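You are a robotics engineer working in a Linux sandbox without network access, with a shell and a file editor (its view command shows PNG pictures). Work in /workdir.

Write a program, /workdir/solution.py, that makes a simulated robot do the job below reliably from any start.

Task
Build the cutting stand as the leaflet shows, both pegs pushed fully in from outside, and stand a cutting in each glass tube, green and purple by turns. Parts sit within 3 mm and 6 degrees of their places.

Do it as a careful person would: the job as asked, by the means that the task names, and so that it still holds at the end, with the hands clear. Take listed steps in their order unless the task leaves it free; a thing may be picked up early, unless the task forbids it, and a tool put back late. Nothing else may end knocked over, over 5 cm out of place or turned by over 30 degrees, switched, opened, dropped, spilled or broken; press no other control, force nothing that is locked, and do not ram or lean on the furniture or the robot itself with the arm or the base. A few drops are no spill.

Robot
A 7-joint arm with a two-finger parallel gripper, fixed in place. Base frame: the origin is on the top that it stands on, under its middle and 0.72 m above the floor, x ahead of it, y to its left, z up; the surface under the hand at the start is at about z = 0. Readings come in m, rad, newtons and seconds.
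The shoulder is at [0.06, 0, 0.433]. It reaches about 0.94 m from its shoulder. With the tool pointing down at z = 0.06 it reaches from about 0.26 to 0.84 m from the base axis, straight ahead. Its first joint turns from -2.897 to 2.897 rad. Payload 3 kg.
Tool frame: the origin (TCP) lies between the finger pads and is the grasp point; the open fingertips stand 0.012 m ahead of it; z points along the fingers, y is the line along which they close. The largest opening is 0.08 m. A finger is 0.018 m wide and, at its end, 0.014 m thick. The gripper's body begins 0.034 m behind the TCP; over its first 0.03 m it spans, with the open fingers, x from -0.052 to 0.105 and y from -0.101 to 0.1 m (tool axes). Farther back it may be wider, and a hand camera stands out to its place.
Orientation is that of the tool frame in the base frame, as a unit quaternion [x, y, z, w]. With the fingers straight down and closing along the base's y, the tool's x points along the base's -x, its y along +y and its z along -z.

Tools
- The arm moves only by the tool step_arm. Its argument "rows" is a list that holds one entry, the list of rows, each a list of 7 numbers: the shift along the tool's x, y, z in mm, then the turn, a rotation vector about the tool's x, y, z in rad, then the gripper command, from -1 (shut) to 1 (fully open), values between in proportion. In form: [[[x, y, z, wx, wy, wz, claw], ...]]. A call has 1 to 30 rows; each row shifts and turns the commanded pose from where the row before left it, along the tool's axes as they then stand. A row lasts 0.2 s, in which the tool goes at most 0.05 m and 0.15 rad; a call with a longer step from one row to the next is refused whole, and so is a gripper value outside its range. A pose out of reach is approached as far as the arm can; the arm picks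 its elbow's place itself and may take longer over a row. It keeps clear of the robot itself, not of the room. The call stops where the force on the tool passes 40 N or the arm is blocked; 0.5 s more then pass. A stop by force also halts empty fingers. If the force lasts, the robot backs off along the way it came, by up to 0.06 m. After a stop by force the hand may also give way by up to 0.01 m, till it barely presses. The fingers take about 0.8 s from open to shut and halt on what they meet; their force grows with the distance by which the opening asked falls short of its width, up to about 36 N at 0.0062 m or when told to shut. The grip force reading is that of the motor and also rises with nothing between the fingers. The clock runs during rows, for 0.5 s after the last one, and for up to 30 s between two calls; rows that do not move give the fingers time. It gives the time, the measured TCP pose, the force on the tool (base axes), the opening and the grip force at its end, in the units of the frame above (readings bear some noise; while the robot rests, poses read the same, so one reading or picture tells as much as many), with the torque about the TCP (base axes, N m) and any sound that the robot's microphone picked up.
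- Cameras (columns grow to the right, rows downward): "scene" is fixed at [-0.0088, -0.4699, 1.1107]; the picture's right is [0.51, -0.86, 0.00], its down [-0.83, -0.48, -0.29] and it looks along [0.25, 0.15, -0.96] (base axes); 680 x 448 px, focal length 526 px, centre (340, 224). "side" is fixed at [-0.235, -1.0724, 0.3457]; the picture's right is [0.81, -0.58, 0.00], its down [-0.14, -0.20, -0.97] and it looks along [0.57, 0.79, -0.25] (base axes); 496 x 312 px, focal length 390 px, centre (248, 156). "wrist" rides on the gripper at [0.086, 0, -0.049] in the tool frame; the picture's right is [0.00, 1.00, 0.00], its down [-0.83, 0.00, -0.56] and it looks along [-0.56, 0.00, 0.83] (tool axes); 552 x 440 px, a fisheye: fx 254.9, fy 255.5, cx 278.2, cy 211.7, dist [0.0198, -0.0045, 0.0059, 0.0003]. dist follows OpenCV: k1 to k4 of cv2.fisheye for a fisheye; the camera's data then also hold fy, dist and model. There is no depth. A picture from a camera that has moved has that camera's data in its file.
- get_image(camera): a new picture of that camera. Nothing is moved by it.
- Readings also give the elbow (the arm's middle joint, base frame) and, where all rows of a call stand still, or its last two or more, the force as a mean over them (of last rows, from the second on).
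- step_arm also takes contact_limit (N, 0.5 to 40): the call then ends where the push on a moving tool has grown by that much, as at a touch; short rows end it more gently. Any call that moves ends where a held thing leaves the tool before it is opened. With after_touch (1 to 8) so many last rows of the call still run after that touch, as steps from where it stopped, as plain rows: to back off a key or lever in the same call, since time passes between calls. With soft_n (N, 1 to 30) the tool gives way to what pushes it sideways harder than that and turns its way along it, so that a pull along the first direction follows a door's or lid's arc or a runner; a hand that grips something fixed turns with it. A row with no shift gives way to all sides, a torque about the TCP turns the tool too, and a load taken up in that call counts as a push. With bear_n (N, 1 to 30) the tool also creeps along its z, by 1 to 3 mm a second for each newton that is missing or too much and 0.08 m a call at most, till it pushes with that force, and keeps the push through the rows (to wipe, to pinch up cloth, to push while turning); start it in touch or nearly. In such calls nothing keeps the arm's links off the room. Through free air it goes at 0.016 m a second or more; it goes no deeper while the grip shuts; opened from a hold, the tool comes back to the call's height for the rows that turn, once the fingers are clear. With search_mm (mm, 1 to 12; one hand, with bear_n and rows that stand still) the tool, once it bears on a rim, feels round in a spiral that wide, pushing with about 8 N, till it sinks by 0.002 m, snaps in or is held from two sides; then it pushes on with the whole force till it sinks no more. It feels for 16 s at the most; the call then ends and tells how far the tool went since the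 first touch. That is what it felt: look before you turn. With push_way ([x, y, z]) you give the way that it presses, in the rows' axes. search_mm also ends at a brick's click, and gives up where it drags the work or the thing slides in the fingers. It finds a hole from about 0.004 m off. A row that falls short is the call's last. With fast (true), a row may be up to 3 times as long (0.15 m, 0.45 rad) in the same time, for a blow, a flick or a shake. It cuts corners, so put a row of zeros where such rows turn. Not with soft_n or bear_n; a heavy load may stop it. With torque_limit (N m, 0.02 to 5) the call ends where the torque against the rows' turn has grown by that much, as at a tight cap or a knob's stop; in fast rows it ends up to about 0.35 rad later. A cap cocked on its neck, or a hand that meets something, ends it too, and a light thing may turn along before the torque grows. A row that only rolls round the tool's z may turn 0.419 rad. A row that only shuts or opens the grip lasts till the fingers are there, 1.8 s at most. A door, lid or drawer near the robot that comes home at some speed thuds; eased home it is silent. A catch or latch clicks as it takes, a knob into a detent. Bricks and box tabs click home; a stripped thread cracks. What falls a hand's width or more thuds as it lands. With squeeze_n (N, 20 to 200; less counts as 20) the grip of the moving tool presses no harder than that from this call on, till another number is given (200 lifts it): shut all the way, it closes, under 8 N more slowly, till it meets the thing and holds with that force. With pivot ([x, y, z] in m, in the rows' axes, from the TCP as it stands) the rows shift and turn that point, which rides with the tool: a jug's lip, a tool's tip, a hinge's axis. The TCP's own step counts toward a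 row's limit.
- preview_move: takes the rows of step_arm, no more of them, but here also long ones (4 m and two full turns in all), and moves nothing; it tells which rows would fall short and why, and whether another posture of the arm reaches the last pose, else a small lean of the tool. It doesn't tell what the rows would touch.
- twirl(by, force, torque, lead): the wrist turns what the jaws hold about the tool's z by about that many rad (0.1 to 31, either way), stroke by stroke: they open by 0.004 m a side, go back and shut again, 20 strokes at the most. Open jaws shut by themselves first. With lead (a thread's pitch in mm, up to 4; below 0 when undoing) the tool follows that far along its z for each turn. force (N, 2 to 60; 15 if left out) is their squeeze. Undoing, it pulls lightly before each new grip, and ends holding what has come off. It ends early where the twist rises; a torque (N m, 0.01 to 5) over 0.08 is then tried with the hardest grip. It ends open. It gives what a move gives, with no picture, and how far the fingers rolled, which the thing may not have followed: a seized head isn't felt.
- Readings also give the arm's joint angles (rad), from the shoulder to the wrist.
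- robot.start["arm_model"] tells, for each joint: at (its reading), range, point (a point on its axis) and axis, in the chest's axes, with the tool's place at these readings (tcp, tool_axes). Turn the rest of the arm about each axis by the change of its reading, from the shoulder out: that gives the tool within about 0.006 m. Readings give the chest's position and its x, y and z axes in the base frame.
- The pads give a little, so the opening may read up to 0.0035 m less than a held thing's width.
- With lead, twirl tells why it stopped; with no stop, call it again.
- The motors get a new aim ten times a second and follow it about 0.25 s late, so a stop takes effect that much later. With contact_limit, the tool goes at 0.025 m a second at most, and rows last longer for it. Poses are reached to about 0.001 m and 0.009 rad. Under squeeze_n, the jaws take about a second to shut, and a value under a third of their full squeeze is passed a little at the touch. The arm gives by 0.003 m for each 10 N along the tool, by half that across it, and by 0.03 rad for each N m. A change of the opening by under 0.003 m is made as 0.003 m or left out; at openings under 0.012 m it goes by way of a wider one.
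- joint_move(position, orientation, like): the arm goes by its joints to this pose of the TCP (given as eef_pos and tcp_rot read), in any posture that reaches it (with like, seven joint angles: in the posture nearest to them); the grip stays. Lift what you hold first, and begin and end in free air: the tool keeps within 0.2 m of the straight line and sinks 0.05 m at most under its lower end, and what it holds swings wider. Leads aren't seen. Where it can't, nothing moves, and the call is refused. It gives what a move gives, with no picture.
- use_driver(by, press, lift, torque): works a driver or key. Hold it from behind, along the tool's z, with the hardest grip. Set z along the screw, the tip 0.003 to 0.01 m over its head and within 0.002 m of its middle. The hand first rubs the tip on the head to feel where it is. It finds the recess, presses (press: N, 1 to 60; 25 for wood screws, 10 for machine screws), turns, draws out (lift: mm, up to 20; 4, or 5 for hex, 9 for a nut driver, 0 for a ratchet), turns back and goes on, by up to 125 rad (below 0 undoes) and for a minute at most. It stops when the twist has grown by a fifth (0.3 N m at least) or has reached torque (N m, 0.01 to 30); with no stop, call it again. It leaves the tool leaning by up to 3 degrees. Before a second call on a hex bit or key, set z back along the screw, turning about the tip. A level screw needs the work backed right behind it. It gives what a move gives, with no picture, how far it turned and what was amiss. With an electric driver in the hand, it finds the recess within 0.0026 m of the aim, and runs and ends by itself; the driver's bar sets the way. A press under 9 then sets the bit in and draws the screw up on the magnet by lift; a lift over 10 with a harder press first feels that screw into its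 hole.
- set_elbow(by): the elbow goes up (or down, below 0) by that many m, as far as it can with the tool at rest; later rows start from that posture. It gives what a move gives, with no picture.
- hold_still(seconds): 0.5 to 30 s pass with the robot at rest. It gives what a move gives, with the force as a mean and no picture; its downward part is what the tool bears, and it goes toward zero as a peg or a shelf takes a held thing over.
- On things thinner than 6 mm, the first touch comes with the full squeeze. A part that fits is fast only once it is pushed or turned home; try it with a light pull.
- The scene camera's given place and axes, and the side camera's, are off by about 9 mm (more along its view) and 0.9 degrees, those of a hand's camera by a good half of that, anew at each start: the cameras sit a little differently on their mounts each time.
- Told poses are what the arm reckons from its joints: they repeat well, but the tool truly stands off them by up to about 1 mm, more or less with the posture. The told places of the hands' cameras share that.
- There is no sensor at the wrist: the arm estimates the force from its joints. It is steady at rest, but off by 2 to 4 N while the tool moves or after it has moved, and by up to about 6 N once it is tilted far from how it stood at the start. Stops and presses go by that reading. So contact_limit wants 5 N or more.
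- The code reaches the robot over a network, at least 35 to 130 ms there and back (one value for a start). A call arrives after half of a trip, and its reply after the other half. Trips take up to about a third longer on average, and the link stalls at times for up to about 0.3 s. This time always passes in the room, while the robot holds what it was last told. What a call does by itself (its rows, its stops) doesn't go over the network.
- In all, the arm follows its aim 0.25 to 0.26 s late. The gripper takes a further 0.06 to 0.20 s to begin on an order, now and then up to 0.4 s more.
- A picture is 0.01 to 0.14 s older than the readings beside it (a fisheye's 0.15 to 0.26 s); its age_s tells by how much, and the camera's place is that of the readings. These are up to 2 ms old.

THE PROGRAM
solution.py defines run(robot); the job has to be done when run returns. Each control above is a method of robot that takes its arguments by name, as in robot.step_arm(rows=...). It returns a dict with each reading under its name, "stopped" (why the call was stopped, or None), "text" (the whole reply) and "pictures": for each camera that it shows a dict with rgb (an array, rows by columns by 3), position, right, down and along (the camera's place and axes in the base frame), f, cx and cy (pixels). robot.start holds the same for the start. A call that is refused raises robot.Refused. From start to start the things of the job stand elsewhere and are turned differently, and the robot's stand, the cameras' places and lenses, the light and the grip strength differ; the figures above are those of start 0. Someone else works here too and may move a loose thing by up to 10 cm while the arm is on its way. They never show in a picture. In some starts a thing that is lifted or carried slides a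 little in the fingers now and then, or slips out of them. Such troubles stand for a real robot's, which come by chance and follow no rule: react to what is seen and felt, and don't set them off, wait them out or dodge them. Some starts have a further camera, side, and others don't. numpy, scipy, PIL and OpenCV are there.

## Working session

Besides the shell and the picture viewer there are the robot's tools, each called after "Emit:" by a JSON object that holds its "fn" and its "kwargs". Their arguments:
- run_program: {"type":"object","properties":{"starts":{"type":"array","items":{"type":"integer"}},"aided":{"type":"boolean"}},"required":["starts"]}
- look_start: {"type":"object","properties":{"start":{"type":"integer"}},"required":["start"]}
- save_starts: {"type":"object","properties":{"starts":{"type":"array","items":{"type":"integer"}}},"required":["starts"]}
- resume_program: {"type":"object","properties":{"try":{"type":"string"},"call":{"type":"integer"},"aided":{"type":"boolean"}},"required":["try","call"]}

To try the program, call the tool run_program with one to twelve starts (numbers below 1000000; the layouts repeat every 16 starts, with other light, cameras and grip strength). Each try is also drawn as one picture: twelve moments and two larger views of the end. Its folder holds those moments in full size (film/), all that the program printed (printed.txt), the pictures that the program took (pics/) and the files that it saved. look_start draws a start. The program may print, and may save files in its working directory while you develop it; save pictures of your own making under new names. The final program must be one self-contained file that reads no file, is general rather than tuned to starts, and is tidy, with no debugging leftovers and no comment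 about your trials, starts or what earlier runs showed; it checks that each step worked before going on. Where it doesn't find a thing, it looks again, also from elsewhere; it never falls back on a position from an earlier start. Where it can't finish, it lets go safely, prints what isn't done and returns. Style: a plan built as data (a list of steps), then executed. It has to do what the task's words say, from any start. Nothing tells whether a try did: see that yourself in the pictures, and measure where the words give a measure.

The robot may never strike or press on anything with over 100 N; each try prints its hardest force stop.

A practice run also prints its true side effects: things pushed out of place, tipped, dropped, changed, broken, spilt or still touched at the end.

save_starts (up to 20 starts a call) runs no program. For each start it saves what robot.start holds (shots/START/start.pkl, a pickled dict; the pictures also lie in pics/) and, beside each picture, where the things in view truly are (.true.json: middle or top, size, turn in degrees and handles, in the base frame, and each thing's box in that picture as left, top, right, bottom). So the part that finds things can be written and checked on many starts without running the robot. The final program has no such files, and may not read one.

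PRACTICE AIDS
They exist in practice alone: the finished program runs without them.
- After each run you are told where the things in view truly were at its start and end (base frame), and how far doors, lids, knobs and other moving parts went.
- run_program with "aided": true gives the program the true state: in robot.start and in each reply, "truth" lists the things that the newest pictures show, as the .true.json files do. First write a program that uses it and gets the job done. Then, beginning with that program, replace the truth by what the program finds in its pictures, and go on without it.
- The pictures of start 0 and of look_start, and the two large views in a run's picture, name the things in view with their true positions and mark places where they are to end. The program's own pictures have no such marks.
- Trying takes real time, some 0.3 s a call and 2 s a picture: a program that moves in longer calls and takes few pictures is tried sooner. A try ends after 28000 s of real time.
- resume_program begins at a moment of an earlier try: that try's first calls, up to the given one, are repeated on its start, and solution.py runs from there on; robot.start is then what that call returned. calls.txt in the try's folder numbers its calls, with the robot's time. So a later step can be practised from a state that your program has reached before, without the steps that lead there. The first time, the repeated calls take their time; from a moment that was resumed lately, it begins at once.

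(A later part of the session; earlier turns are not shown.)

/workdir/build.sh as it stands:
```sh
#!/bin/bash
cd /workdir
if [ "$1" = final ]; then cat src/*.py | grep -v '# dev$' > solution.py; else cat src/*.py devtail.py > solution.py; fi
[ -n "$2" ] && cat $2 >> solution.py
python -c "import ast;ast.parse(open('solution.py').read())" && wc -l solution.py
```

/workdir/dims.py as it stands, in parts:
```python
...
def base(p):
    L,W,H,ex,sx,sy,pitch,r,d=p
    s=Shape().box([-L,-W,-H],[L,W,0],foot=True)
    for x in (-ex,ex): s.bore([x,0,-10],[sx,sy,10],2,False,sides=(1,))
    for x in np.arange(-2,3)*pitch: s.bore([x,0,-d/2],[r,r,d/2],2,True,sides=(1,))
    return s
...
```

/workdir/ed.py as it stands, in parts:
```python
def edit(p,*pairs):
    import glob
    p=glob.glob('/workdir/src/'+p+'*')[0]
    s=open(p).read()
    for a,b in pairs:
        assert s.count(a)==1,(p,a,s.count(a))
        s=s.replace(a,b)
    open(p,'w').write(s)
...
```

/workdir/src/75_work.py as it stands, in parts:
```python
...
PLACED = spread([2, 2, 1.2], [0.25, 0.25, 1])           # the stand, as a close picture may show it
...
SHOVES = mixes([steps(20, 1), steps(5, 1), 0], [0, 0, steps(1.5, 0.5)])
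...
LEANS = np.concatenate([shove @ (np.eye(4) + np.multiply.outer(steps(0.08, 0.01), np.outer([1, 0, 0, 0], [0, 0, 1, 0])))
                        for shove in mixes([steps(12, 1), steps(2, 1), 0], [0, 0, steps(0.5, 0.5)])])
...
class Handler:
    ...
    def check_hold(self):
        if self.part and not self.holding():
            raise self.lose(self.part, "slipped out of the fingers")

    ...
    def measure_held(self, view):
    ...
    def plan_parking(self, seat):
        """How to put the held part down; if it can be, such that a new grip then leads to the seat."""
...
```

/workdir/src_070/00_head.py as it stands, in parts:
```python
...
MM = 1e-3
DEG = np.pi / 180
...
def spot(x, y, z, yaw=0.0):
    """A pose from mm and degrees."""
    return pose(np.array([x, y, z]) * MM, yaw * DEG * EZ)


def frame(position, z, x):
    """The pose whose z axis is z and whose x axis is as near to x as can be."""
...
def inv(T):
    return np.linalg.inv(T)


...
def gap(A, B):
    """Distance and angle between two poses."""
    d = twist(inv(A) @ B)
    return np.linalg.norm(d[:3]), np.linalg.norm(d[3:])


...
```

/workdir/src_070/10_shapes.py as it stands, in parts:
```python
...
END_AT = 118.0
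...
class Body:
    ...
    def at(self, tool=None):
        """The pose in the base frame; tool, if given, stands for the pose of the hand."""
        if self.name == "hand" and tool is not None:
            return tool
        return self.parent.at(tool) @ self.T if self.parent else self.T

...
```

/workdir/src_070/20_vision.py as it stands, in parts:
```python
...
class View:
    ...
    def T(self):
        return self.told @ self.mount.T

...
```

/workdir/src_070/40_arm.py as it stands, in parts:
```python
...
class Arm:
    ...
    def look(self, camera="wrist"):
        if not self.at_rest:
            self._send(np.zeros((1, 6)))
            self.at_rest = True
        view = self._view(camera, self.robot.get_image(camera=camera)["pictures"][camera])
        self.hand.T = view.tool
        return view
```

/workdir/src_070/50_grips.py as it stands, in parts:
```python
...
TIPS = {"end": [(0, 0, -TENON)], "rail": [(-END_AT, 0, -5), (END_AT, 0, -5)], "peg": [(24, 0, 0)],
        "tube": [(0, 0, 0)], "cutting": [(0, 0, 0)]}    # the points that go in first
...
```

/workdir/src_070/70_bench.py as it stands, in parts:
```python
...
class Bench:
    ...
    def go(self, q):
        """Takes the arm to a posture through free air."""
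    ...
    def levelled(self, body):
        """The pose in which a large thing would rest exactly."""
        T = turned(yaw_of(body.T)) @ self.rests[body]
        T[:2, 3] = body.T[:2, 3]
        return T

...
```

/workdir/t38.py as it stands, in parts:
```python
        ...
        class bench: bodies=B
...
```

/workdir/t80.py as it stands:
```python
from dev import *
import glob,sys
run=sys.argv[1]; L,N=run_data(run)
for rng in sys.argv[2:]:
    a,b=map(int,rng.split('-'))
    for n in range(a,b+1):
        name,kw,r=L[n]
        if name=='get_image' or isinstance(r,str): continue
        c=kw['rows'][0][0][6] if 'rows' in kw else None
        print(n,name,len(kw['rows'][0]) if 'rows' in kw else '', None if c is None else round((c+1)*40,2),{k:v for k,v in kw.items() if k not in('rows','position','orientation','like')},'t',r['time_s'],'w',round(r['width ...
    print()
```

```bash
cd /workdir && cp -r src src_070 && cat ed.py && cat > e1.py <<'EOF'
from ed import edit
edit('75',
("cutting=(0.0027, 200))","cutting=(0.002, 200))"),
("""        jumps = LEANS if self.part and self.part.kind == "peg" else SHOVES
""","""        pegging = self.part and self.part.kind == "peg"
        hooked = pegging and abs((inv(base.T) @ self.part.at() @ spot(*TIPS["peg"][0]))[0, 3]) < (END_AT + 6) * MM
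"""),
("bench.levelled(base), PLACED, jumps, [view]","bench.levelled(base), PLACED, LEANS if pegging else SHOVES, [view]"),
("""        base.T = frame(position, np.cross(x, y), x)
""","""        base.T = frame(position, np.cross(x, y), x)
        if hooked:      # a peg in its hole may lift the stand a little, and mustn't follow it up
            base.T[2] = before[base][2]
"""))
edit('80',
("""# With feel, a tip that bears on the rim feels round for the mouth.
Gate = collections.namedtuple("Gate", "mouth hover plunge passed play stride tries feel", defaults=[False])""",
"""# With feel, a tip that bears on the rim feels round for the mouth. A part that sticks at an optional gate is left there.
Gate = collections.namedtuple("Gate", "mouth hover plunge passed play stride tries feel optional", defaults=[False] * 2)"""),
("""            if peck is None:
                raise""","""            if peck is None and gate.optional:
                return
            if peck is None:
                raise"""))
edit('90',("Gate(14, 3, 16, 4, (0.9, 0.9), 0.9, 5)]","Gate(14, 3, 16, 4, (0.9, 0.9), 0.9, 5, optional=True)]"))
EOF
./py e1.py && ./build.sh && diff -r src_070 src; cat runs/070_start30024/printed.txt | head; grep -n "STOP\|!!" runs/070_start30024/log.txt | cut -c1-220 | head -40
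```

```text
def edit(p,*pairs):
    import glob
    p=glob.glob('/workdir/src/'+p+'*')[0]
    s=open(p).read()
    for a,b in pairs:
        assert s.count(a)==1,(p,a,s.count(a))
        s=s.replace(a,b)
    open(p,'w').write(s)
def between(p,a,b,new):
    import glob
    p=glob.glob('/workdir/src/'+p+'*')[0]
    s=open(p).read()
    assert s.count(a)==1,(p,a,s.count(a))
    i=s.index(a); j=s.index(b,i) if b else len(s)
    open(p,'w').write(s[:i]+new+s[j:])
2947 solution.py
diff -r src_070/75_work.py src/75_work.py
18c18
< CLASPS = collections.defaultdict(lambda: (0.0, 200), tube=(0.0, 25), cutting=(0.0027, 200))
---
> CLASPS = collections.defaultdict(lambda: (0.0, 200), tube=(0.0, 25), cutting=(0.002, 200))
134c134,135
<         jumps = LEANS if self.part and self.part.kind == "peg" else SHOVES
---
>         pegging = self.part and self.part.kind == "peg"
>         hooked = pegging and abs((inv(base.T) @ self.part.at() @ spot(*TIPS["peg"][0]))[0, 3]) < (END_AT + 6) * MM
137c138
<         match, jumped = track(base, bench.levelled(base), PLACED, jumps, [view], bench.bodies, riders)
---
>         match, jumped = track(base, bench.levelled(base), PLACED, LEANS if pegging else SHOVES, [view], bench.bodies, riders)
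144a146,147
>         if hooked:      # a peg in its hole may lift the stand a little, and mustn't follow it up
>             base.T[2] = before[base][2]
diff -r src_070/80_job.py src/80_job.py
8,9c8,9
< # With feel, a tip that bears on the rim feels round for the mouth.
< Gate = collections.namedtuple("Gate", "mouth hover plunge passed play stride tries feel", defaults=[False])
---
> # With feel, a tip that bears on the rim feels round for the mouth. A part that sticks at an optional gate is left there.
> Gate = collections.namedtuple("Gate", "mouth hover plunge passed play stride tries feel optional", defaults=[False] * 2)
134a135,136
>             if peck is None and gate.optional:
>                 return
diff -r src_070/90_run.py src/90_run.py
17c17
<                   [Gate(24, 4, 12, 3.5, (0.9, 0.9), 1.5, 7), Gate(14, 3, 16, 4, (0.9, 0.9), 0.9, 5)])
---
>                   [Gate(24, 4, 12, 3.5, (0.9, 0.9), 1.5, 7), Gate(14, 3, 16, 4, (0.9, 0.9), 0.9, 5, optional=True)])
1 messages; last: The stand is built, with a cutting in each tube. real 1716
40:  [82] STOP row 4 touch F=[-0.5, 0.6, 3.0]
61:  [118] STOP row 3 touch F=[-0.6, -0.9, 0.6]
97:  [137] STOP row 5 touch F=[-0.3, 0.7, 1.2]
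101:  [140] STOP row 3 touch F=[-1.1, 1.3, 1.2]
108:  [145] STOP row 2 touch F=[-1.5, 1.9, 3.3]
127:  [169] STOP row 3 touch F=[-0.7, -0.7, 1.2]
146:  [180] STOP row 3 touch F=[0.3, -0.6, 0.4]
186:  [203] STOP row 2 touch F=[-1.0, 0.6, 0.7]
198:  [210] STOP row 2 touch F=[0.0, 0.1, 1.9]
202:  [213] STOP row 1 touch F=[-0.6, -0.4, 0.2]
328:  [378] STOP row 2 touch F=[-1.1, -0.3, 0.1]
343:  [398] STOP row 10 touch F=[-0.6, 0.9, 2.7]
357:  [418] STOP row 9 touch F=[-1.1, 1.4, 3.1]
371:  [437] STOP row 9 touch F=[0.5, 0.5, 3.6]
386:  [457] STOP row 9 touch F=[-0.1, -0.2, 3.6]
438:  [562] STOP row 17: the force on the tool passed its limit at 42 N (the readings are from after the stop); the commanded pose is now the measured one F=[1.6, -0.1, 3.2]
540:!! The stand is built, with a cutting in each tube.
```

```bash
cd /workdir && awk -F'[][]' '$2>=548 && $2<=575' runs/070_start30024/log.txt | cut -c1-190; ./py t80.py 070_start30024 554-568 | cut -c1-200
```

```text
[548] recognise green cutting Match(share=np.float64(1.0), count=46) [ 0.57  0.43  0.29  0.44 -0.17  1.68]
[548] take green cutting False (np.float64(3.6), array([   4.52,   -2.13,   94.  , -154.73,   90.  ,    0.  ]))
[553] recognise green cutting Match(share=np.float64(1.0), count=43) [-0.41 -0.32 -0.06 -0.27 -0.28 -2.21]
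[556] width 0.0041 squeeze 7.8 off [ 0.17 -0.1  -0.04 -0.02  0.03 -0.07]
[561]     held 0.97 37 [-1.99  2.97  1.66 38.84  0.47 -0.39]
  [562] STOP row 17: the force on the tool passed its limit at 42 N (the readings are from after the stop); the commanded pose is now the measured one F=[1.6, -0.1, 3.2]
554 step_arm 8 16.0 {'contact_limit': 10} t 989.5 w 15.9 F 0.1 [-1.2, -0.7, 1.7] [ 456. -402.   24.] 
555 step_arm 6 16.0 {'contact_limit': 10} t 991.3 w 15.9 F 0.0 [-0.9, -0.2, 1.0] [ 456. -402.   18.] 
556 step_arm 3 2.7 {'squeeze_n': 200} t 992.9 w 4.1 F 7.8 [-0.9, -0.2, 1.0] [ 456. -402.   18.] 
557 step_arm 7 2.7 {'contact_limit': 10} t 995.8 w 3.8 F 6.3 [0.0, 0.3, 0.3] [ 457. -402.   67.] 
558 step_arm 9 2.7 {'contact_limit': 10} t 999.9 w 4.1 F 7.3 [0.0, 0.2, -1.0] [ 456. -401.  142.] 
559 joint_move  None {} t 1003.2 w 3.8 F 6.7 [-0.5, -0.9, 1.1] [ -22. -412.   81.] 
560 step_arm 1 2.7 {} t 1004.0 w 3.8 F 6.3 [-0.5, -0.9, 1.0] [ -21. -412.   81.] 
562 step_arm 18 2.7 {'contact_limit': 7} t 1009.3 w 3.8 F 6.6 [1.6, -0.1, 3.2] [ -19. -414.   28.] stopped in row 17: the force on the tool passed its limit at 42 N (the
563 step_arm 3 16.0 {} t 1010.8 w 15.9 F 0.1 [1.6, 0.0, 3.1] [ -19. -414.   28.] 
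564 step_arm 7 16.0 {'contact_limit': 10} t 1014.2 w 15.9 F 0.1 [0.6, -0.7, 0.4] [ -19. -419.   88.] 
565 joint_move  None {} t 1018.1 w 15.9 F 0.1 [-0.3, -0.6, 1.8] [  13. -414.  283.] 
566 step_arm 1 16.0 {} t 1018.9 w 15.9 F 0.1 [-0.3, -0.6, 1.8] [  13. -414.  282.] 
568 joint_move  None {} t 1023.4 w 15.9 F 0.0 [-0.8, -1.9, 1.4] [  75. -511.  234.] 
```

```bash
cd /workdir && cat > e1.py <<'EOF'
from ed import edit
edit('75',
("""        part, put = self.part, self.plan_parking(seat)
        self.bench.go(put.q)
        self.check_hold()
        self.measure_held(self.arm.look())
        tool =""","""        part = self.part
        for _ in range(3):
            held, put = part.T, self.plan_parking(seat)
            self.bench.go(put.q)
            self.check_hold()
            self.measure_held(self.arm.look())
            if gap(held, part.T)[1] < 10 * DEG:
                break
        tool ="""))
EOF
./py e1.py && ./build.sh && cp -r src src_073 && grep -n "\.T\[.*\] *[+-]\?= " src/*.py
```

```text
2951 solution.py
src/25_plants.py:109:        thin[tuple(pixels[printed].T[::-1])] = 0
src/40_arm.py:29:        self.hand.T[:3, :3] = Rotation.from_quat(reply["tcp_rot"]).as_matrix()
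src/70_bench.py:183:                body.T[:3, 3] = T[:3, 3] + [dx, dy, 0]
src/75_work.py:147:            base.T[2] = before[base][2]
```

Emit:
{"fn": "run_program", "kwargs": {"starts": [30028,30027,30034,30035,30036,30037,30038,30039,30040,30041,30042,30043]}}

```text
start 30028: the program ran to its end; ended at 1204 s after 679 calls; force stops 0; side effects: none; picture: runs/073_start30028/film.png
truly, at the start (base frame, m): cutting stand base middle [0.328, 0.378, 0.011], turned 76.0 degrees; stand end middle [0.218, 0.131, 0.067], turned 85.0 degrees; cross peg middle [0.414, 0.115, 0.015], turned -65.0 degrees; stand end middle [0.297, 0.125, 0.067], turned 85.0 degrees; cross peg middle [0.369, 0.118, 0.015], turned -65.0 degrees; lower rail middle [0.295, 0.035, 0.02], turned 175.0 degrees; top rail middle [0.288, -0.052, 0.02], turned 175.0 degrees; glass tube middle [0.335, 0.59, 0.066], turned 90.0 degrees; mint cutting middle [0.13, 0.462, 0.009], turned 138.0 degrees; glass tube middle [0.335, 0.64, 0.066], turned 90.0 degrees; inch plant cutting middle [0.143, 0.684, 0.027], turned 169.0 degrees; glass tube middle [0.335, 0.69, 0.066], turned 90.0 degrees; mint cutting middle [0.132, 0.669, 0.013], turned 129.0 degrees; glass tube middle [0.335, 0.74, 0.066], turned 90.0 degrees; inch plant cutting middle [0.178, 0.84, 0.013], turned -50.0 degrees; glass tube middle [0.335, 0.79, 0.066], turned 90.0 degrees
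truly, at the end (base frame, m): cutting stand base middle [0.34, 0.358, 0.011], turned 70.0 degrees; stand end middle [0.3, 0.247, 0.063], turned 70.0 degrees; cross peg middle [0.299, 0.245, 0.106], turned -109.0 degrees; stand end middle [0.38, 0.468, 0.063], turned -110.0 degrees; cross peg middle [0.381, 0.471, 0.106], turned 75.0 degrees; lower rail middle [0.34, 0.357, 0.051], turned -110.0 degrees; top rail middle [0.34, 0.357, 0.093], turned -110.0 degrees; glass tube middle [0.353, 0.394, 0.075], turned -125.0 degrees; mint cutting middle [0.338, 0.354, 0.102], turned 85.0 degrees; glass tube middle [0.34, 0.357, 0.075], turned 144.0 degrees; inch plant cutting middle [0.33, 0.317, 0.102], turned 47.0 degrees; glass tube middle [0.368, 0.433, 0.075], turned 54.0 degrees; mint cutting middle [0.364, 0.43, 0.102], turned -172.0 degrees; glass tube middle [0.327, 0.32, 0.075], turned -2.0 degrees; inch plant cutting middle [0.351, 0.389, 0.102], turned -150.0 degrees; glass tube middle [0.312, 0.282, 0.075], turned -110.0 degrees
2 messages; last: green cutting in tube 1: the green cutting doesn't show on the stand | The stand is built, with a cutting in each tube. real 1627

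start 30027: the program ran to its end; ended at 1311 s after 722 calls; force stops 0; side effects: cs cutting1 broken; picture: runs/073_start30027/film.png
truly, at the start (base frame, m): cutting stand base middle [0.319, 0.381, 0.011], turned 86.0 degrees; stand end middle [0.198, 0.142, 0.067], turned 85.0 degrees; cross peg middle [0.394, 0.122, 0.015], turned -66.0 degrees; stand end middle [0.278, 0.134, 0.067], turned 85.0 degrees; cross peg middle [0.35, 0.126, 0.015], turned -66.0 degrees; lower rail middle [0.274, 0.044, 0.02], turned 175.0 degrees; top rail middle [0.266, -0.043, 0.02], turned 175.0 degrees; glass tube middle [0.336, 0.591, 0.066], turned 92.0 degrees; mint cutting middle [0.219, 0.587, 0.086], turned 92.0 degrees; glass tube middle [0.334, 0.641, 0.066], turned 92.0 degrees; inch plant cutting middle [0.214, 0.736, 0.086], turned 92.0 degrees; glass tube middle [0.332, 0.691, 0.066], turned 92.0 degrees; mint cutting middle [0.217, 0.637, 0.086], turned 92.0 degrees; glass tube middle [0.331, 0.741, 0.066], turned 92.0 degrees; inch plant cutting middle [0.291, 0.772, 0.012], turned 177.0 degrees; glass tube middle [0.329, 0.791, 0.066], turned 92.0 degrees
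truly, at the end (base frame, m): cutting stand base middle [0.308, 0.366, 0.011], turned 104.0 degrees; stand end middle [0.336, 0.251, 0.063], turned 104.0 degrees; cross peg middle [0.337, 0.249, 0.106], turned -74.0 degrees; stand end middle [0.28, 0.481, 0.063], turned 104.0 degrees; cross peg middle [0.279, 0.484, 0.106], turned 80.0 degrees; lower rail middle [0.308, 0.366, 0.051], turned -76.0 degrees; top rail middle [0.308, 0.366, 0.093], turned -76.0 degrees; glass tube middle [0.288, 0.443, 0.075], turned -148.0 degrees; mint cutting middle [0.291, 0.44, 0.102], turned -77.0 degrees; glass tube middle [0.299, 0.405, 0.075], turned -14.0 degrees; inch plant cutting middle [0.294, 0.403, 0.102], turned -175.0 degrees; glass tube middle [0.307, 0.366, 0.075], turned 90.0 degrees; mint cutting middle [0.303, 0.365, 0.102], turned 85.0 degrees; glass tube middle [0.317, 0.328, 0.075], turned 26.0 degrees; inch plant cutting middle [0.315, 0.324, 0.102], turned -165.0 degrees; glass tube middle [0.326, 0.288, 0.075], turned 150.0 degrees
2 messages; last: purple cutting in tube 4: the purple cutting is hard to get at | The stand is built, with a cutting in each tube. real 1776

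start 30034: the program ran to its end; ended at 1447 s after 825 calls; force stops 0; side effects: none; picture: runs/073_start30034/film.png
truly, at the start (base frame, m): cutting stand base middle [0.241, -0.281, 0.011], turned -89.0 degrees; stand end middle [0.365, -0.058, 0.067], turned -88.0 degrees; cross peg middle [0.168, -0.065, 0.015], turned 122.0 degrees; stand end middle [0.285, -0.061, 0.067], turned -88.0 degrees; cross peg middle [0.213, -0.063, 0.015], turned 122.0 degrees; lower rail middle [0.277, 0.028, 0.02], turned 2.0 degrees; top rail middle [0.273, 0.115, 0.02], turned 2.0 degrees; glass tube middle [0.22, -0.56, 0.066], turned -93.0 degrees; mint cutting middle [0.308, -0.546, 0.013], turned 121.0 degrees; glass tube middle [0.217, -0.61, 0.066], turned -93.0 degrees; inch plant cutting middle [0.28, -0.743, 0.012], turned -5.0 degrees; glass tube middle [0.214, -0.66, 0.066], turned -93.0 degrees; mint cutting middle [0.334, -0.617, 0.086], turned -93.0 degrees; glass tube middle [0.211, -0.71, 0.066], turned -93.0 degrees; inch plant cutting middle [0.383, -0.792, 0.013], turned 152.0 degrees; glass tube middle [0.208, -0.76, 0.066], turned -93.0 degrees
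truly, at the end (base frame, m): cutting stand base middle [0.261, -0.274, 0.011], turned -100.0 degrees; stand end middle [0.24, -0.391, 0.063], turned 80.0 degrees; cross peg middle [0.24, -0.393, 0.106], turned -101.0 degrees; stand end middle [0.282, -0.158, 0.063], turned -100.0 degrees; cross peg middle [0.283, -0.156, 0.106], turned -100.0 degrees; lower rail middle [0.261, -0.275, 0.051], turned -100.0 degrees; top rail middle [0.261, -0.274, 0.093], turned -100.0 degrees; glass tube middle [0.267, -0.235, 0.075], turned 145.0 degrees; mint cutting middle [0.272, -0.196, 0.102], turned -98.0 degrees; glass tube middle [0.254, -0.314, 0.075], turned 5.0 degrees; inch plant cutting middle [0.251, -0.315, 0.102], turned -131.0 degrees; glass tube middle [0.246, -0.353, 0.075], turned 153.0 degrees; mint cutting middle [0.247, -0.355, 0.102], turned 62.0 degrees; glass tube middle [0.262, -0.274, 0.075], turned -70.0 degrees; inch plant cutting middle [0.264, -0.237, 0.102], turned -160.0 degrees; glass tube middle [0.275, -0.196, 0.075], turned -70.0 degrees
1 messages; last: The stand is built, with a cutting in each tube. real 1904

start 30035: the program ran to its end; ended at 1240 s after 687 calls; force stops 0; side effects: none; picture: runs/073_start30035/film.png
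truly, at the start (base frame, m): cutting stand base middle [0.35, 0.313, 0.011], turned 85.0 degrees; stand end middle [0.223, 0.087, 0.067], turned 91.0 degrees; cross peg middle [0.42, 0.088, 0.015], turned -60.0 degrees; stand end middle [0.303, 0.088, 0.067], turned 91.0 degrees; cross peg middle [0.375, 0.088, 0.015], turned -60.0 degrees; lower rail middle [0.309, -0.002, 0.02], turned -179.0 degrees; top rail middle [0.31, -0.089, 0.02], turned -179.0 degrees; glass tube middle [0.335, 0.54, 0.066], turned 90.0 degrees; mint cutting middle [0.212, 0.497, 0.011], turned 85.0 degrees; glass tube middle [0.335, 0.59, 0.066], turned 90.0 degrees; inch plant cutting middle [0.218, 0.692, 0.086], turned 94.0 degrees; glass tube middle [0.335, 0.64, 0.066], turned 90.0 degrees; mint cutting middle [0.194, 0.625, 0.05], turned -165.0 degrees; glass tube middle [0.335, 0.69, 0.066], turned 90.0 degrees; inch plant cutting middle [0.14, 0.829, 0.008], turned -63.0 degrees; glass tube middle [0.335, 0.74, 0.066], turned 90.0 degrees
truly, at the end (base frame, m): cutting stand base middle [0.349, 0.313, 0.011], turned 85.0 degrees; stand end middle [0.339, 0.196, 0.063], turned 85.0 degrees; cross peg middle [0.339, 0.193, 0.106], turned -92.0 degrees; stand end middle [0.36, 0.431, 0.063], turned 85.0 degrees; cross peg middle [0.36, 0.433, 0.106], turned 90.0 degrees; lower rail middle [0.35, 0.313, 0.051], turned -95.0 degrees; top rail middle [0.35, 0.314, 0.093], turned -95.0 degrees; glass tube middle [0.353, 0.353, 0.075], turned -35.0 degrees; mint cutting middle [0.337, 0.237, 0.102], turned 105.0 degrees; glass tube middle [0.357, 0.393, 0.075], turned -169.0 degrees; inch plant cutting middle [0.351, 0.355, 0.102], turned 133.0 degrees; glass tube middle [0.346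, 0.273, 0.075], turned -36.0 degrees; mint cutting middle [0.354, 0.394, 0.102], turned -103.0 degrees; glass tube middle [0.351, 0.313, 0.075], turned -167.0 degrees; inch plant cutting middle [0.348, 0.276, 0.102], turned -143.0 degrees; glass tube middle [0.342, 0.233, 0.075], turned -26.0 degrees
2 messages; last: green cutting in tube 3: the green cutting couldn't be reached | The stand is built, with a cutting in each tube. real 1726

start 30036: the program ran to its end; ended at 1136 s after 663 calls; force stops 0; side effects: none; picture: runs/073_start30036/film.png
truly, at the start (base frame, m): cutting stand base middle [0.334, 0.34, 0.011], turned 100.0 degrees; stand end middle [0.185, 0.098, 0.067], turned 92.0 degrees; cross peg middle [0.382, 0.103, 0.015], turned -59.0 degrees; stand end middle [0.265, 0.101, 0.067], turned 92.0 degrees; cross peg middle [0.337, 0.102, 0.015], turned -59.0 degrees; lower rail middle [0.272, 0.011, 0.02], turned -178.0 degrees; top rail middle [0.275, -0.076, 0.02], turned -178.0 degrees; glass tube middle [0.335, 0.59, 0.066], turned 90.0 degrees; mint cutting middle [0.226, 0.624, 0.071], turned -142.0 degrees; glass tube middle [0.335, 0.64, 0.066], turned 90.0 degrees; inch plant cutting middle [0.136, 0.747, 0.012], turned -63.0 degrees; glass tube middle [0.335, 0.69, 0.066], turned 90.0 degrees; mint cutting middle [0.221, 0.642, 0.086], turned 93.0 degrees; glass tube middle [0.335, 0.74, 0.066], turned 90.0 degrees; inch plant cutting middle [0.218, 0.789, 0.086], turned 90.0 degrees; glass tube middle [0.335, 0.79, 0.066], turned 90.0 degrees
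truly, at the end (base frame, m): cutting stand base middle [0.334, 0.339, 0.011], turned 100.0 degrees; stand end middle [0.354, 0.222, 0.063], turned 100.0 degrees; cross peg middle [0.355, 0.22, 0.106], turned -79.0 degrees; stand end middle [0.314, 0.454, 0.063], turned 100.0 degrees; cross peg middle [0.313, 0.457, 0.106], turned -68.0 degrees; lower rail middle [0.334, 0.338, 0.051], turned -80.0 degrees; top rail middle [0.334, 0.338, 0.093], turned -80.0 degrees; glass tube middle [0.327, 0.377, 0.075], turned 28.0 degrees; mint cutting middle [0.346, 0.256, 0.102], turned 71.0 degrees; glass tube middle [0.334, 0.337, 0.075], turned 40.0 degrees; inch plant cutting middle [0.337, 0.298, 0.102], turned 134.0 degrees; glass tube middle [0.32, 0.416, 0.075], turned 101.0 degrees; mint cutting middle [0.317, 0.414, 0.102], turned 161.0 degrees; glass tube middle [0.341, 0.298, 0.075], turned 70.0 degrees; inch plant cutting middle [0.323, 0.373, 0.102], turned 172.0 degrees; glass tube middle [0.348, 0.259, 0.075], turned 100.0 degrees
4 messages; last: purple cutting in tube 2: the purple cutting doesn't show on the stand | The stand is built, with a cutting in each tube. real 1542

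start 30037: the program ran to its end; ended at 980 s after 559 calls; force stops 0; side effects: none; picture: runs/073_start30037/film.png
truly, at the start (base frame, m): cutting stand base middle [0.409, -0.316, 0.011], turned -1.0 degrees; stand end middle [0.187, -0.194, 0.067], turned 1.0 degrees; cross peg middle [0.189, -0.391, 0.015], turned -150.0 degrees; stand end middle [0.188, -0.274, 0.067], turned 1.0 degrees; cross peg middle [0.188, -0.346, 0.015], turned -150.0 degrees; lower rail middle [0.098, -0.281, 0.02], turned 91.0 degrees; top rail middle [0.011, -0.282, 0.02], turned 91.0 degrees; glass tube middle [0.64, -0.335, 0.066], turned 0.0 degrees; mint cutting middle [0.59, -0.231, 0.014], turned 22.0 degrees; glass tube middle [0.69, -0.335, 0.066], turned 0.0 degrees; inch plant cutting middle [0.789, -0.218, 0.086], turned 0.0 degrees; glass tube middle [0.74, -0.335, 0.066], turned 0.0 degrees; mint cutting middle [0.639, -0.135, 0.014], turned -106.0 degrees; glass tube middle [0.79, -0.335, 0.066], turned 0.0 degrees; inch plant cutting middle [0.839, -0.218, 0.086], turned 0.0 degrees; glass tube middle [0.84, -0.335, 0.066], turned 0.0 degrees
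truly, at the end (base frame, m): cutting stand base middle [0.41, -0.316, 0.011], turned -1.0 degrees; stand end middle [0.292, -0.314, 0.063], turned -1.0 degrees; cross peg middle [0.29, -0.314, 0.106], turned -179.0 degrees; stand end middle [0.528, -0.317, 0.063], turned 179.0 degrees; cross peg middle [0.531, -0.317, 0.106], turned 174.0 degrees; lower rail middle [0.41, -0.315, 0.051], turned 179.0 degrees; top rail middle [0.41, -0.315, 0.093], turned 179.0 degrees; glass tube middle [0.41, -0.316, 0.075], turned -61.0 degrees; mint cutting middle [0.49, -0.312, 0.102], turned 49.0 degrees; glass tube middle [0.49, -0.317, 0.075], turned 105.0 degrees; inch plant cutting middle [0.452, -0.313, 0.102], turned 39.0 degrees; glass tube middle [0.45, -0.316, 0.075], turned 29.0 degrees; mint cutting middle [0.332, -0.32, 0.102], turned -117.0 degrees; glass tube middle [0.37, -0.315, 0.075], turned -51.0 degrees; inch plant cutting middle [0.369, -0.318, 0.102], turned -3.0 degrees; glass tube middle [0.33, -0.314, 0.075], turned 58.0 degrees
1 messages; last: The stand is built, with a cutting in each tube. real 1385

start 30038: the program ran to its end; ended at 1133 s after 657 calls; force stops 1, the hardest at 50 N; side effects: cs cutting2 broken; cs cutting2 is still touched; cuttings leaflet is still touched; picture: runs/073_start30038/film.png
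truly, at the start (base frame, m): cutting stand base middle [0.314, 0.353, 0.011], turned 82.0 degrees; stand end middle [0.196, 0.102, 0.067], turned 94.0 degrees; cross peg middle [0.392, 0.113, 0.015], turned -57.0 degrees; stand end middle [0.275, 0.107, 0.067], turned 94.0 degrees; cross peg middle [0.347, 0.11, 0.015], turned -57.0 degrees; lower rail middle [0.286, 0.017, 0.02], turned -176.0 degrees; top rail middle [0.291, -0.07, 0.02], turned -176.0 degrees; glass tube middle [0.338, 0.603, 0.066], turned 91.0 degrees; mint cutting middle [0.192, 0.564, 0.013], turned 66.0 degrees; glass tube middle [0.337, 0.653, 0.066], turned 91.0 degrees; inch plant cutting middle [0.269, 0.783, 0.012], turned -165.0 degrees; glass tube middle [0.336, 0.703, 0.066], turned 91.0 degrees; mint cutting middle [0.071, 0.669, 0.013], turned -105.0 degrees; glass tube middle [0.335, 0.753, 0.066], turned 91.0 degrees; inch plant cutting middle [0.131, 0.83, 0.008], turned -52.0 degrees; glass tube middle [0.334, 0.803, 0.066], turned 91.0 degrees
truly, at the end (base frame, m): cutting stand base middle [0.394, 0.323, 0.011], turned 50.0 degrees; stand end middle [0.405, 0.164, 0.035], turned 48.0 degrees; cross peg middle [0.435, 0.134, 0.036], turned 141.0 degrees; stand end middle [0.561, 0.341, 0.028], turned 48.0 degrees; cross peg middle [0.594, 0.314, 0.028], turned 138.0 degrees; lower rail middle [0.479, 0.256, 0.032], turned -131.0 degrees; top rail middle [0.505, 0.232, 0.032], turned -131.0 degrees; glass tube middle [0.537, 0.258, 0.03], turned -132.0 degrees; mint cutting middle [0.26, 0.555, 0.012], turned 48.0 degrees; glass tube middle [0.559, 0.292, 0.029], turned 51.0 degrees; inch plant cutting middle [0.248, 0.338, 0.008], turned -37.0 degrees; glass tube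 middle [0.499, 0.238, 0.031], turned -131.0 degrees; mint cutting middle [0.394, 0.222, 0.288], turned 167.0 degrees; glass tube middle [0.471, 0.21, 0.032], turned 49.0 degrees; inch plant cutting middle [0.131, 0.83, 0.008], turned -52.0 degrees; glass tube middle [0.445, 0.179, 0.033], turned 49.0 degrees
16 messages; last: purple cutting in tube 4: the stand is nowhere to be seen | _Rec(robot))
    ~~~~^^^^^^^^^^^^^
  File "solution.py", line 2891, in run
    failed = work_through(stage, builder)
  File "solution.py", line 2875, in work_through
    checkpoint(builder, step)  # dev
    ~~~~~~~~~~^^^^^^^^^^^^^^^
  File "solution.py", line 2924, in checkpoint
    if len(_OUT) > _CAP: raise RuntimeError('cap')
                         ^^^^^^^^^^^^^^^^^^^^^^^^^
RuntimeError: cap
 real 1737

start 30039: the program ran to its end; ended at 1821 s after 960 calls; force stops 0; side effects: none; picture: runs/073_start30039/film.png
truly, at the start (base frame, m): cutting stand base middle [0.346, 0.054, 0.011], turned -139.0 degrees; stand end middle [0.613, 0.14, 0.067], turned -137.0 degrees; cross peg middle [0.48, 0.286, 0.015], turned 72.0 degrees; stand end middle [0.559, 0.199, 0.067], turned -137.0 degrees; cross peg middle [0.511, 0.253, 0.015], turned 72.0 degrees; lower rail middle [0.621, 0.264, 0.02], turned -47.0 degrees; top rail middle [0.685, 0.323, 0.02], turned -47.0 degrees; glass tube middle [0.194, -0.12, 0.066], turned -135.0 degrees; mint cutting middle [0.36, -0.255, 0.013], turned -139.0 degrees; glass tube middle [0.158, -0.156, 0.066], turned -135.0 degrees; inch plant cutting middle [0.171, -0.309, 0.086], turned -135.0 degrees; glass tube middle [0.123, -0.191, 0.066], turned -135.0 degrees; mint cutting middle [0.305, -0.313, 0.013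], turned 174.0 degrees; glass tube middle [0.088, -0.226, 0.066], turned -135.0 degrees; inch plant cutting middle [0.1, -0.327, 0.013], turned 129.0 degrees; glass tube middle [0.053, -0.262, 0.066], turned -135.0 degrees
truly, at the end (base frame, m): cutting stand base middle [0.364, 0.054, 0.011], turned -116.0 degrees; stand end middle [0.416, 0.16, 0.063], turned -116.0 degrees; cross peg middle [0.311, -0.054, 0.106], turned -116.0 degrees; stand end middle [0.312, -0.052, 0.063], turned -116.0 degrees; cross peg middle [0.417, 0.162, 0.106], turned -161.0 degrees; lower rail middle [0.364, 0.054, 0.051], turned 63.0 degrees; top rail middle [0.364, 0.054, 0.093], turned 64.0 degrees; glass tube middle [0.365, 0.054, 0.075], turned -98.0 degrees; mint cutting middle [0.325, -0.018, 0.102], turned -108.0 degrees; glass tube middle [0.347, 0.017, 0.075], turned -176.0 degrees; inch plant cutting middle [0.378, 0.091, 0.102], turned -95.0 degrees; glass tube middle [0.329, -0.018, 0.075], turned 168.0 degrees; mint cutting middle [0.359, 0.054, 0.102], turned 137.0 degrees; glass tube middle [0.399, 0.125, 0.075], turned 66.0 degrees; inch plant cutting middle [0.343, 0.015, 0.102], turned 119.0 degrees; glass tube middle [0.381, 0.089, 0.075], turned -176.0 degrees
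4 messages; last: green cutting in tube 5: the green cutting can't be brought to its place | The stand is built, with a cutting in each tube. real 2468

start 30040: the program ran to its end; ended at 1289 s after 747 calls; force stops 0; side effects: none; picture: runs/073_start30040/film.png
truly, at the start (base frame, m): cutting stand base middle [0.22, -0.108, 0.011], turned -103.0 degrees; stand end middle [0.352, 0.122, 0.067], turned -86.0 degrees; cross peg middle [0.156, 0.11, 0.015], turned 123.0 degrees; stand end middle [0.272, 0.117, 0.067], turned -86.0 degrees; cross peg middle [0.201, 0.113, 0.015], turned 123.0 degrees; lower rail middle [0.262, 0.206, 0.02], turned 4.0 degrees; top rail middle [0.256, 0.293, 0.02], turned 4.0 degrees; glass tube middle [0.215, -0.34, 0.066], turned -90.0 degrees; mint cutting middle [0.315, -0.283, 0.01], turned -68.0 degrees; glass tube middle [0.215, -0.39, 0.066], turned -90.0 degrees; inch plant cutting middle [0.332, -0.49, 0.086], turned -90.0 degrees; glass tube middle [0.215, -0.44, 0.066], turned -90.0 degrees; mint cutting middle [0.448, -0.414, 0.014], turned 142.0 degrees; glass tube middle [0.215, -0.49, 0.066], turned -90.0 degrees; inch plant cutting middle [0.363, -0.581, 0.013], turned 107.0 degrees; glass tube middle [0.215, -0.54, 0.066], turned -90.0 degrees
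truly, at the end (base frame, m): cutting stand base middle [0.309, -0.105, 0.011], turned -97.0 degrees; stand end middle [0.294, -0.222, 0.063], turned -97.0 degrees; cross peg middle [0.294, -0.225, 0.106], turned 148.0 degrees; stand end middle [0.324, 0.012, 0.063], turned -97.0 degrees; cross peg middle [0.324, 0.015, 0.106], turned 74.0 degrees; lower rail middle [0.309, -0.105, 0.051], turned 83.0 degrees; top rail middle [0.309, -0.105, 0.093], turned -97.0 degrees; glass tube middle [0.319, -0.026, 0.075], turned 97.0 degrees; mint cutting middle [0.321, -0.03, 0.102], turned -84.0 degrees; glass tube middle [0.314, -0.065, 0.075], turned -142.0 degrees; inch plant cutting middle [0.301, -0.146, 0.102], turned 21.0 degrees; glass tube middle [0.304, -0.144, 0.075], turned 37.0 degrees; mint cutting middle [0.305, -0.107, 0.102], turned -157.0 degrees; glass tube middle [0.309, -0.105, 0.075], turned 158.0 degrees; inch plant cutting middle [0.312, -0.068, 0.102], turned -127.0 degrees; glass tube middle [0.299, -0.184, 0.075], turned -23.0 degrees
1 messages; last: The stand is built, with a cutting in each tube. real 1708

start 30041: the program ran to its end; ended at 1123 s after 635 calls; force stops 0; side effects: none; picture: runs/073_start30041/film.png
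truly, at the start (base frame, m): cutting stand base middle [0.339, 0.368, 0.011], turned 106.0 degrees; stand end middle [0.2, 0.138, 0.067], turned 94.0 degrees; cross peg middle [0.396, 0.149, 0.015], turned -57.0 degrees; stand end middle [0.279, 0.143, 0.067], turned 94.0 degrees; cross peg middle [0.351, 0.147, 0.015], turned -57.0 degrees; lower rail middle [0.29, 0.054, 0.02], turned -176.0 degrees; top rail middle [0.296, -0.033, 0.02], turned -176.0 degrees; glass tube middle [0.335, 0.59, 0.066], turned 90.0 degrees; mint cutting middle [0.22, 0.553, 0.011], turned 76.0 degrees; glass tube middle [0.335, 0.64, 0.066], turned 90.0 degrees; inch plant cutting middle [0.221, 0.738, 0.086], turned 91.0 degrees; glass tube middle [0.335, 0.69, 0.066], turned 90.0 degrees; mint cutting middle [0.132, 0.661, 0.013], turned 131.0 degrees; glass tube middle [0.335, 0.74, 0.066], turned 90.0 degrees; inch plant cutting middle [0.267, 0.789, 0.039], turned -163.0 degrees; glass tube middle [0.335, 0.79, 0.066], turned 90.0 degrees
truly, at the end (base frame, m): cutting stand base middle [0.338, 0.367, 0.011], turned 106.0 degrees; stand end middle [0.372, 0.253, 0.063], turned 106.0 degrees; cross peg middle [0.373, 0.25, 0.106], turned -74.0 degrees; stand end middle [0.305, 0.48, 0.063], turned 106.0 degrees; cross peg middle [0.305, 0.482, 0.106], turned -69.0 degrees; lower rail middle [0.339, 0.366, 0.051], turned -74.0 degrees; top rail middle [0.339, 0.366, 0.093], turned -74.0 degrees; glass tube middle [0.361, 0.289, 0.075], turned -99.0 degrees; mint cutting middle [0.358, 0.291, 0.102], turned 138.0 degrees; glass tube middle [0.328, 0.404, 0.075], turned 92.0 degrees; inch plant cutting middle [0.323, 0.403, 0.102], turned 161.0 degrees; glass tube middle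 [0.317, 0.443, 0.075], turned 47.0 degrees; mint cutting middle [0.345, 0.366, 0.102], turned -113.0 degrees; glass tube middle [0.34, 0.366, 0.075], turned -28.0 degrees; inch plant cutting middle [0.347, 0.327, 0.102], turned 152.0 degrees; glass tube middle [0.351, 0.328, 0.075], turned -74.0 degrees
2 messages; last: tube 4 in the stand: the tube doesn't go in | The stand is built, with a cutting in each tube. real 1519

start 30042: the program ran to its end; ended at 1253 s after 693 calls; force stops 0; side effects: none; picture: runs/073_start30042/film.png
truly, at the start (base frame, m): cutting stand base middle [0.4, -0.342, 0.011], turned 3.0 degrees; stand end middle [0.195, -0.185, 0.067], turned 0.0 degrees; cross peg middle [0.194, -0.382, 0.015], turned -150.0 degrees; stand end middle [0.195, -0.265, 0.067], turned 0.0 degrees; cross peg middle [0.194, -0.337, 0.015], turned -150.0 degrees; lower rail middle [0.105, -0.27, 0.02], turned 90.0 degrees; top rail middle [0.018, -0.27, 0.02], turned 90.0 degrees; glass tube middle [0.654, -0.341, 0.066], turned 2.0 degrees; mint cutting middle [0.609, -0.167, 0.013], turned -121.0 degrees; glass tube middle [0.704, -0.339, 0.066], turned 2.0 degrees; inch plant cutting middle [0.79, -0.117, 0.01], turned -73.0 degrees; glass tube middle [0.754, -0.337, 0.066], turned 2.0 degrees; mint cutting middle [0.699, -0.222, 0.086], turned 2.0 degrees; glass tube middle [0.804, -0.335, 0.066], turned 2.0 degrees; inch plant cutting middle [0.886, -0.23, 0.013], turned -45.0 degrees; glass tube middle [0.853, -0.333, 0.066], turned 2.0 degrees
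truly, at the end (base frame, m): cutting stand base middle [0.396, -0.343, 0.011], turned 4.0 degrees; stand end middle [0.279, -0.35, 0.063], turned 4.0 degrees; cross peg middle [0.276, -0.351, 0.106], turned -176.0 degrees; stand end middle [0.514, -0.335, 0.063], turned 4.0 degrees; cross peg middle [0.517, -0.335, 0.106], turned 7.0 degrees; lower rail middle [0.396, -0.343, 0.051], turned -176.0 degrees; top rail middle [0.396, -0.343, 0.093], turned -176.0 degrees; glass tube middle [0.476, -0.338, 0.075], turned 179.0 degrees; mint cutting middle [0.319, -0.348, 0.102], turned 105.0 degrees; glass tube middle [0.396, -0.342, 0.075], turned -118.0 degrees; inch plant cutting middle [0.437, -0.344, 0.102], turned 64.0 degrees; glass tube middle [0.436, -0.34, 0.075], turned -101.0 degrees; mint cutting middle [0.478, -0.335, 0.102], turned 32.0 degrees; glass tube middle [0.356, -0.346, 0.075], turned 19.0 degrees; inch plant cutting middle [0.359, -0.351, 0.102], turned -145.0 degrees; glass tube middle [0.316, -0.348, 0.075], turned 40.0 degrees
2 messages; last: purple cutting in tube 4: the purple cutting is hard to get at | The stand is built, with a cutting in each tube. real 1811

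start 30043: the program ran to its end; ended at 1238 s after 714 calls; force stops 0; side effects: none; picture: runs/073_start30043/film.png
truly, at the start (base frame, m): cutting stand base middle [0.319, 0.381, 0.011], turned 86.0 degrees; stand end middle [0.198, 0.142, 0.067], turned 85.0 degrees; cross peg middle [0.394, 0.122, 0.015], turned -66.0 degrees; stand end middle [0.278, 0.134, 0.067], turned 85.0 degrees; cross peg middle [0.35, 0.126, 0.015], turned -66.0 degrees; lower rail middle [0.274, 0.044, 0.02], turned 175.0 degrees; top rail middle [0.266, -0.043, 0.02], turned 175.0 degrees; glass tube middle [0.336, 0.591, 0.066], turned 92.0 degrees; mint cutting middle [0.219, 0.587, 0.086], turned 92.0 degrees; glass tube middle [0.334, 0.641, 0.066], turned 92.0 degrees; inch plant cutting middle [0.214, 0.736, 0.086], turned 92.0 degrees; glass tube middle [0.332, 0.691, 0.066], turned 92.0 degrees; mint cutting middle [0.217, 0.637, 0.086], turned 92.0 degrees; glass tube middle [0.331, 0.741, 0.066], turned 92.0 degrees; inch plant cutting middle [0.291, 0.772, 0.012], turned 177.0 degrees; glass tube middle [0.329, 0.791, 0.066], turned 92.0 degrees
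truly, at the end (base frame, m): cutting stand base middle [0.31, 0.364, 0.011], turned 104.0 degrees; stand end middle [0.338, 0.249, 0.063], turned 104.0 degrees; cross peg middle [0.338, 0.246, 0.106], turned -77.0 degrees; stand end middle [0.282, 0.478, 0.063], turned 104.0 degrees; cross peg middle [0.281, 0.481, 0.106], turned -76.0 degrees; lower rail middle [0.31, 0.364, 0.051], turned -76.0 degrees; top rail middle [0.31, 0.364, 0.093], turned -76.0 degrees; glass tube middle [0.3, 0.402, 0.075], turned -2.0 degrees; mint cutting middle [0.289, 0.439, 0.102], turned -116.0 degrees; glass tube middle [0.291, 0.441, 0.075], turned 118.0 degrees; inch plant cutting middle [0.295, 0.406, 0.102], turned 119.0 degrees; glass tube middle [0.32, 0.324, 0.075], turned -128.0 degrees; mint cutting middle [0.308, 0.366, 0.102], turned -117.0 degrees; glass tube middle [0.311, 0.364, 0.075], turned 74.0 degrees; inch plant cutting middle [0.323, 0.327, 0.112], turned 158.0 degrees; glass tube middle [0.328, 0.286, 0.075], turned 148.0 degrees
4 messages; last: purple cutting in tube 4: the purple cutting slipped out of the fingers | The stand is built, with a cutting in each tube. real 1685
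```

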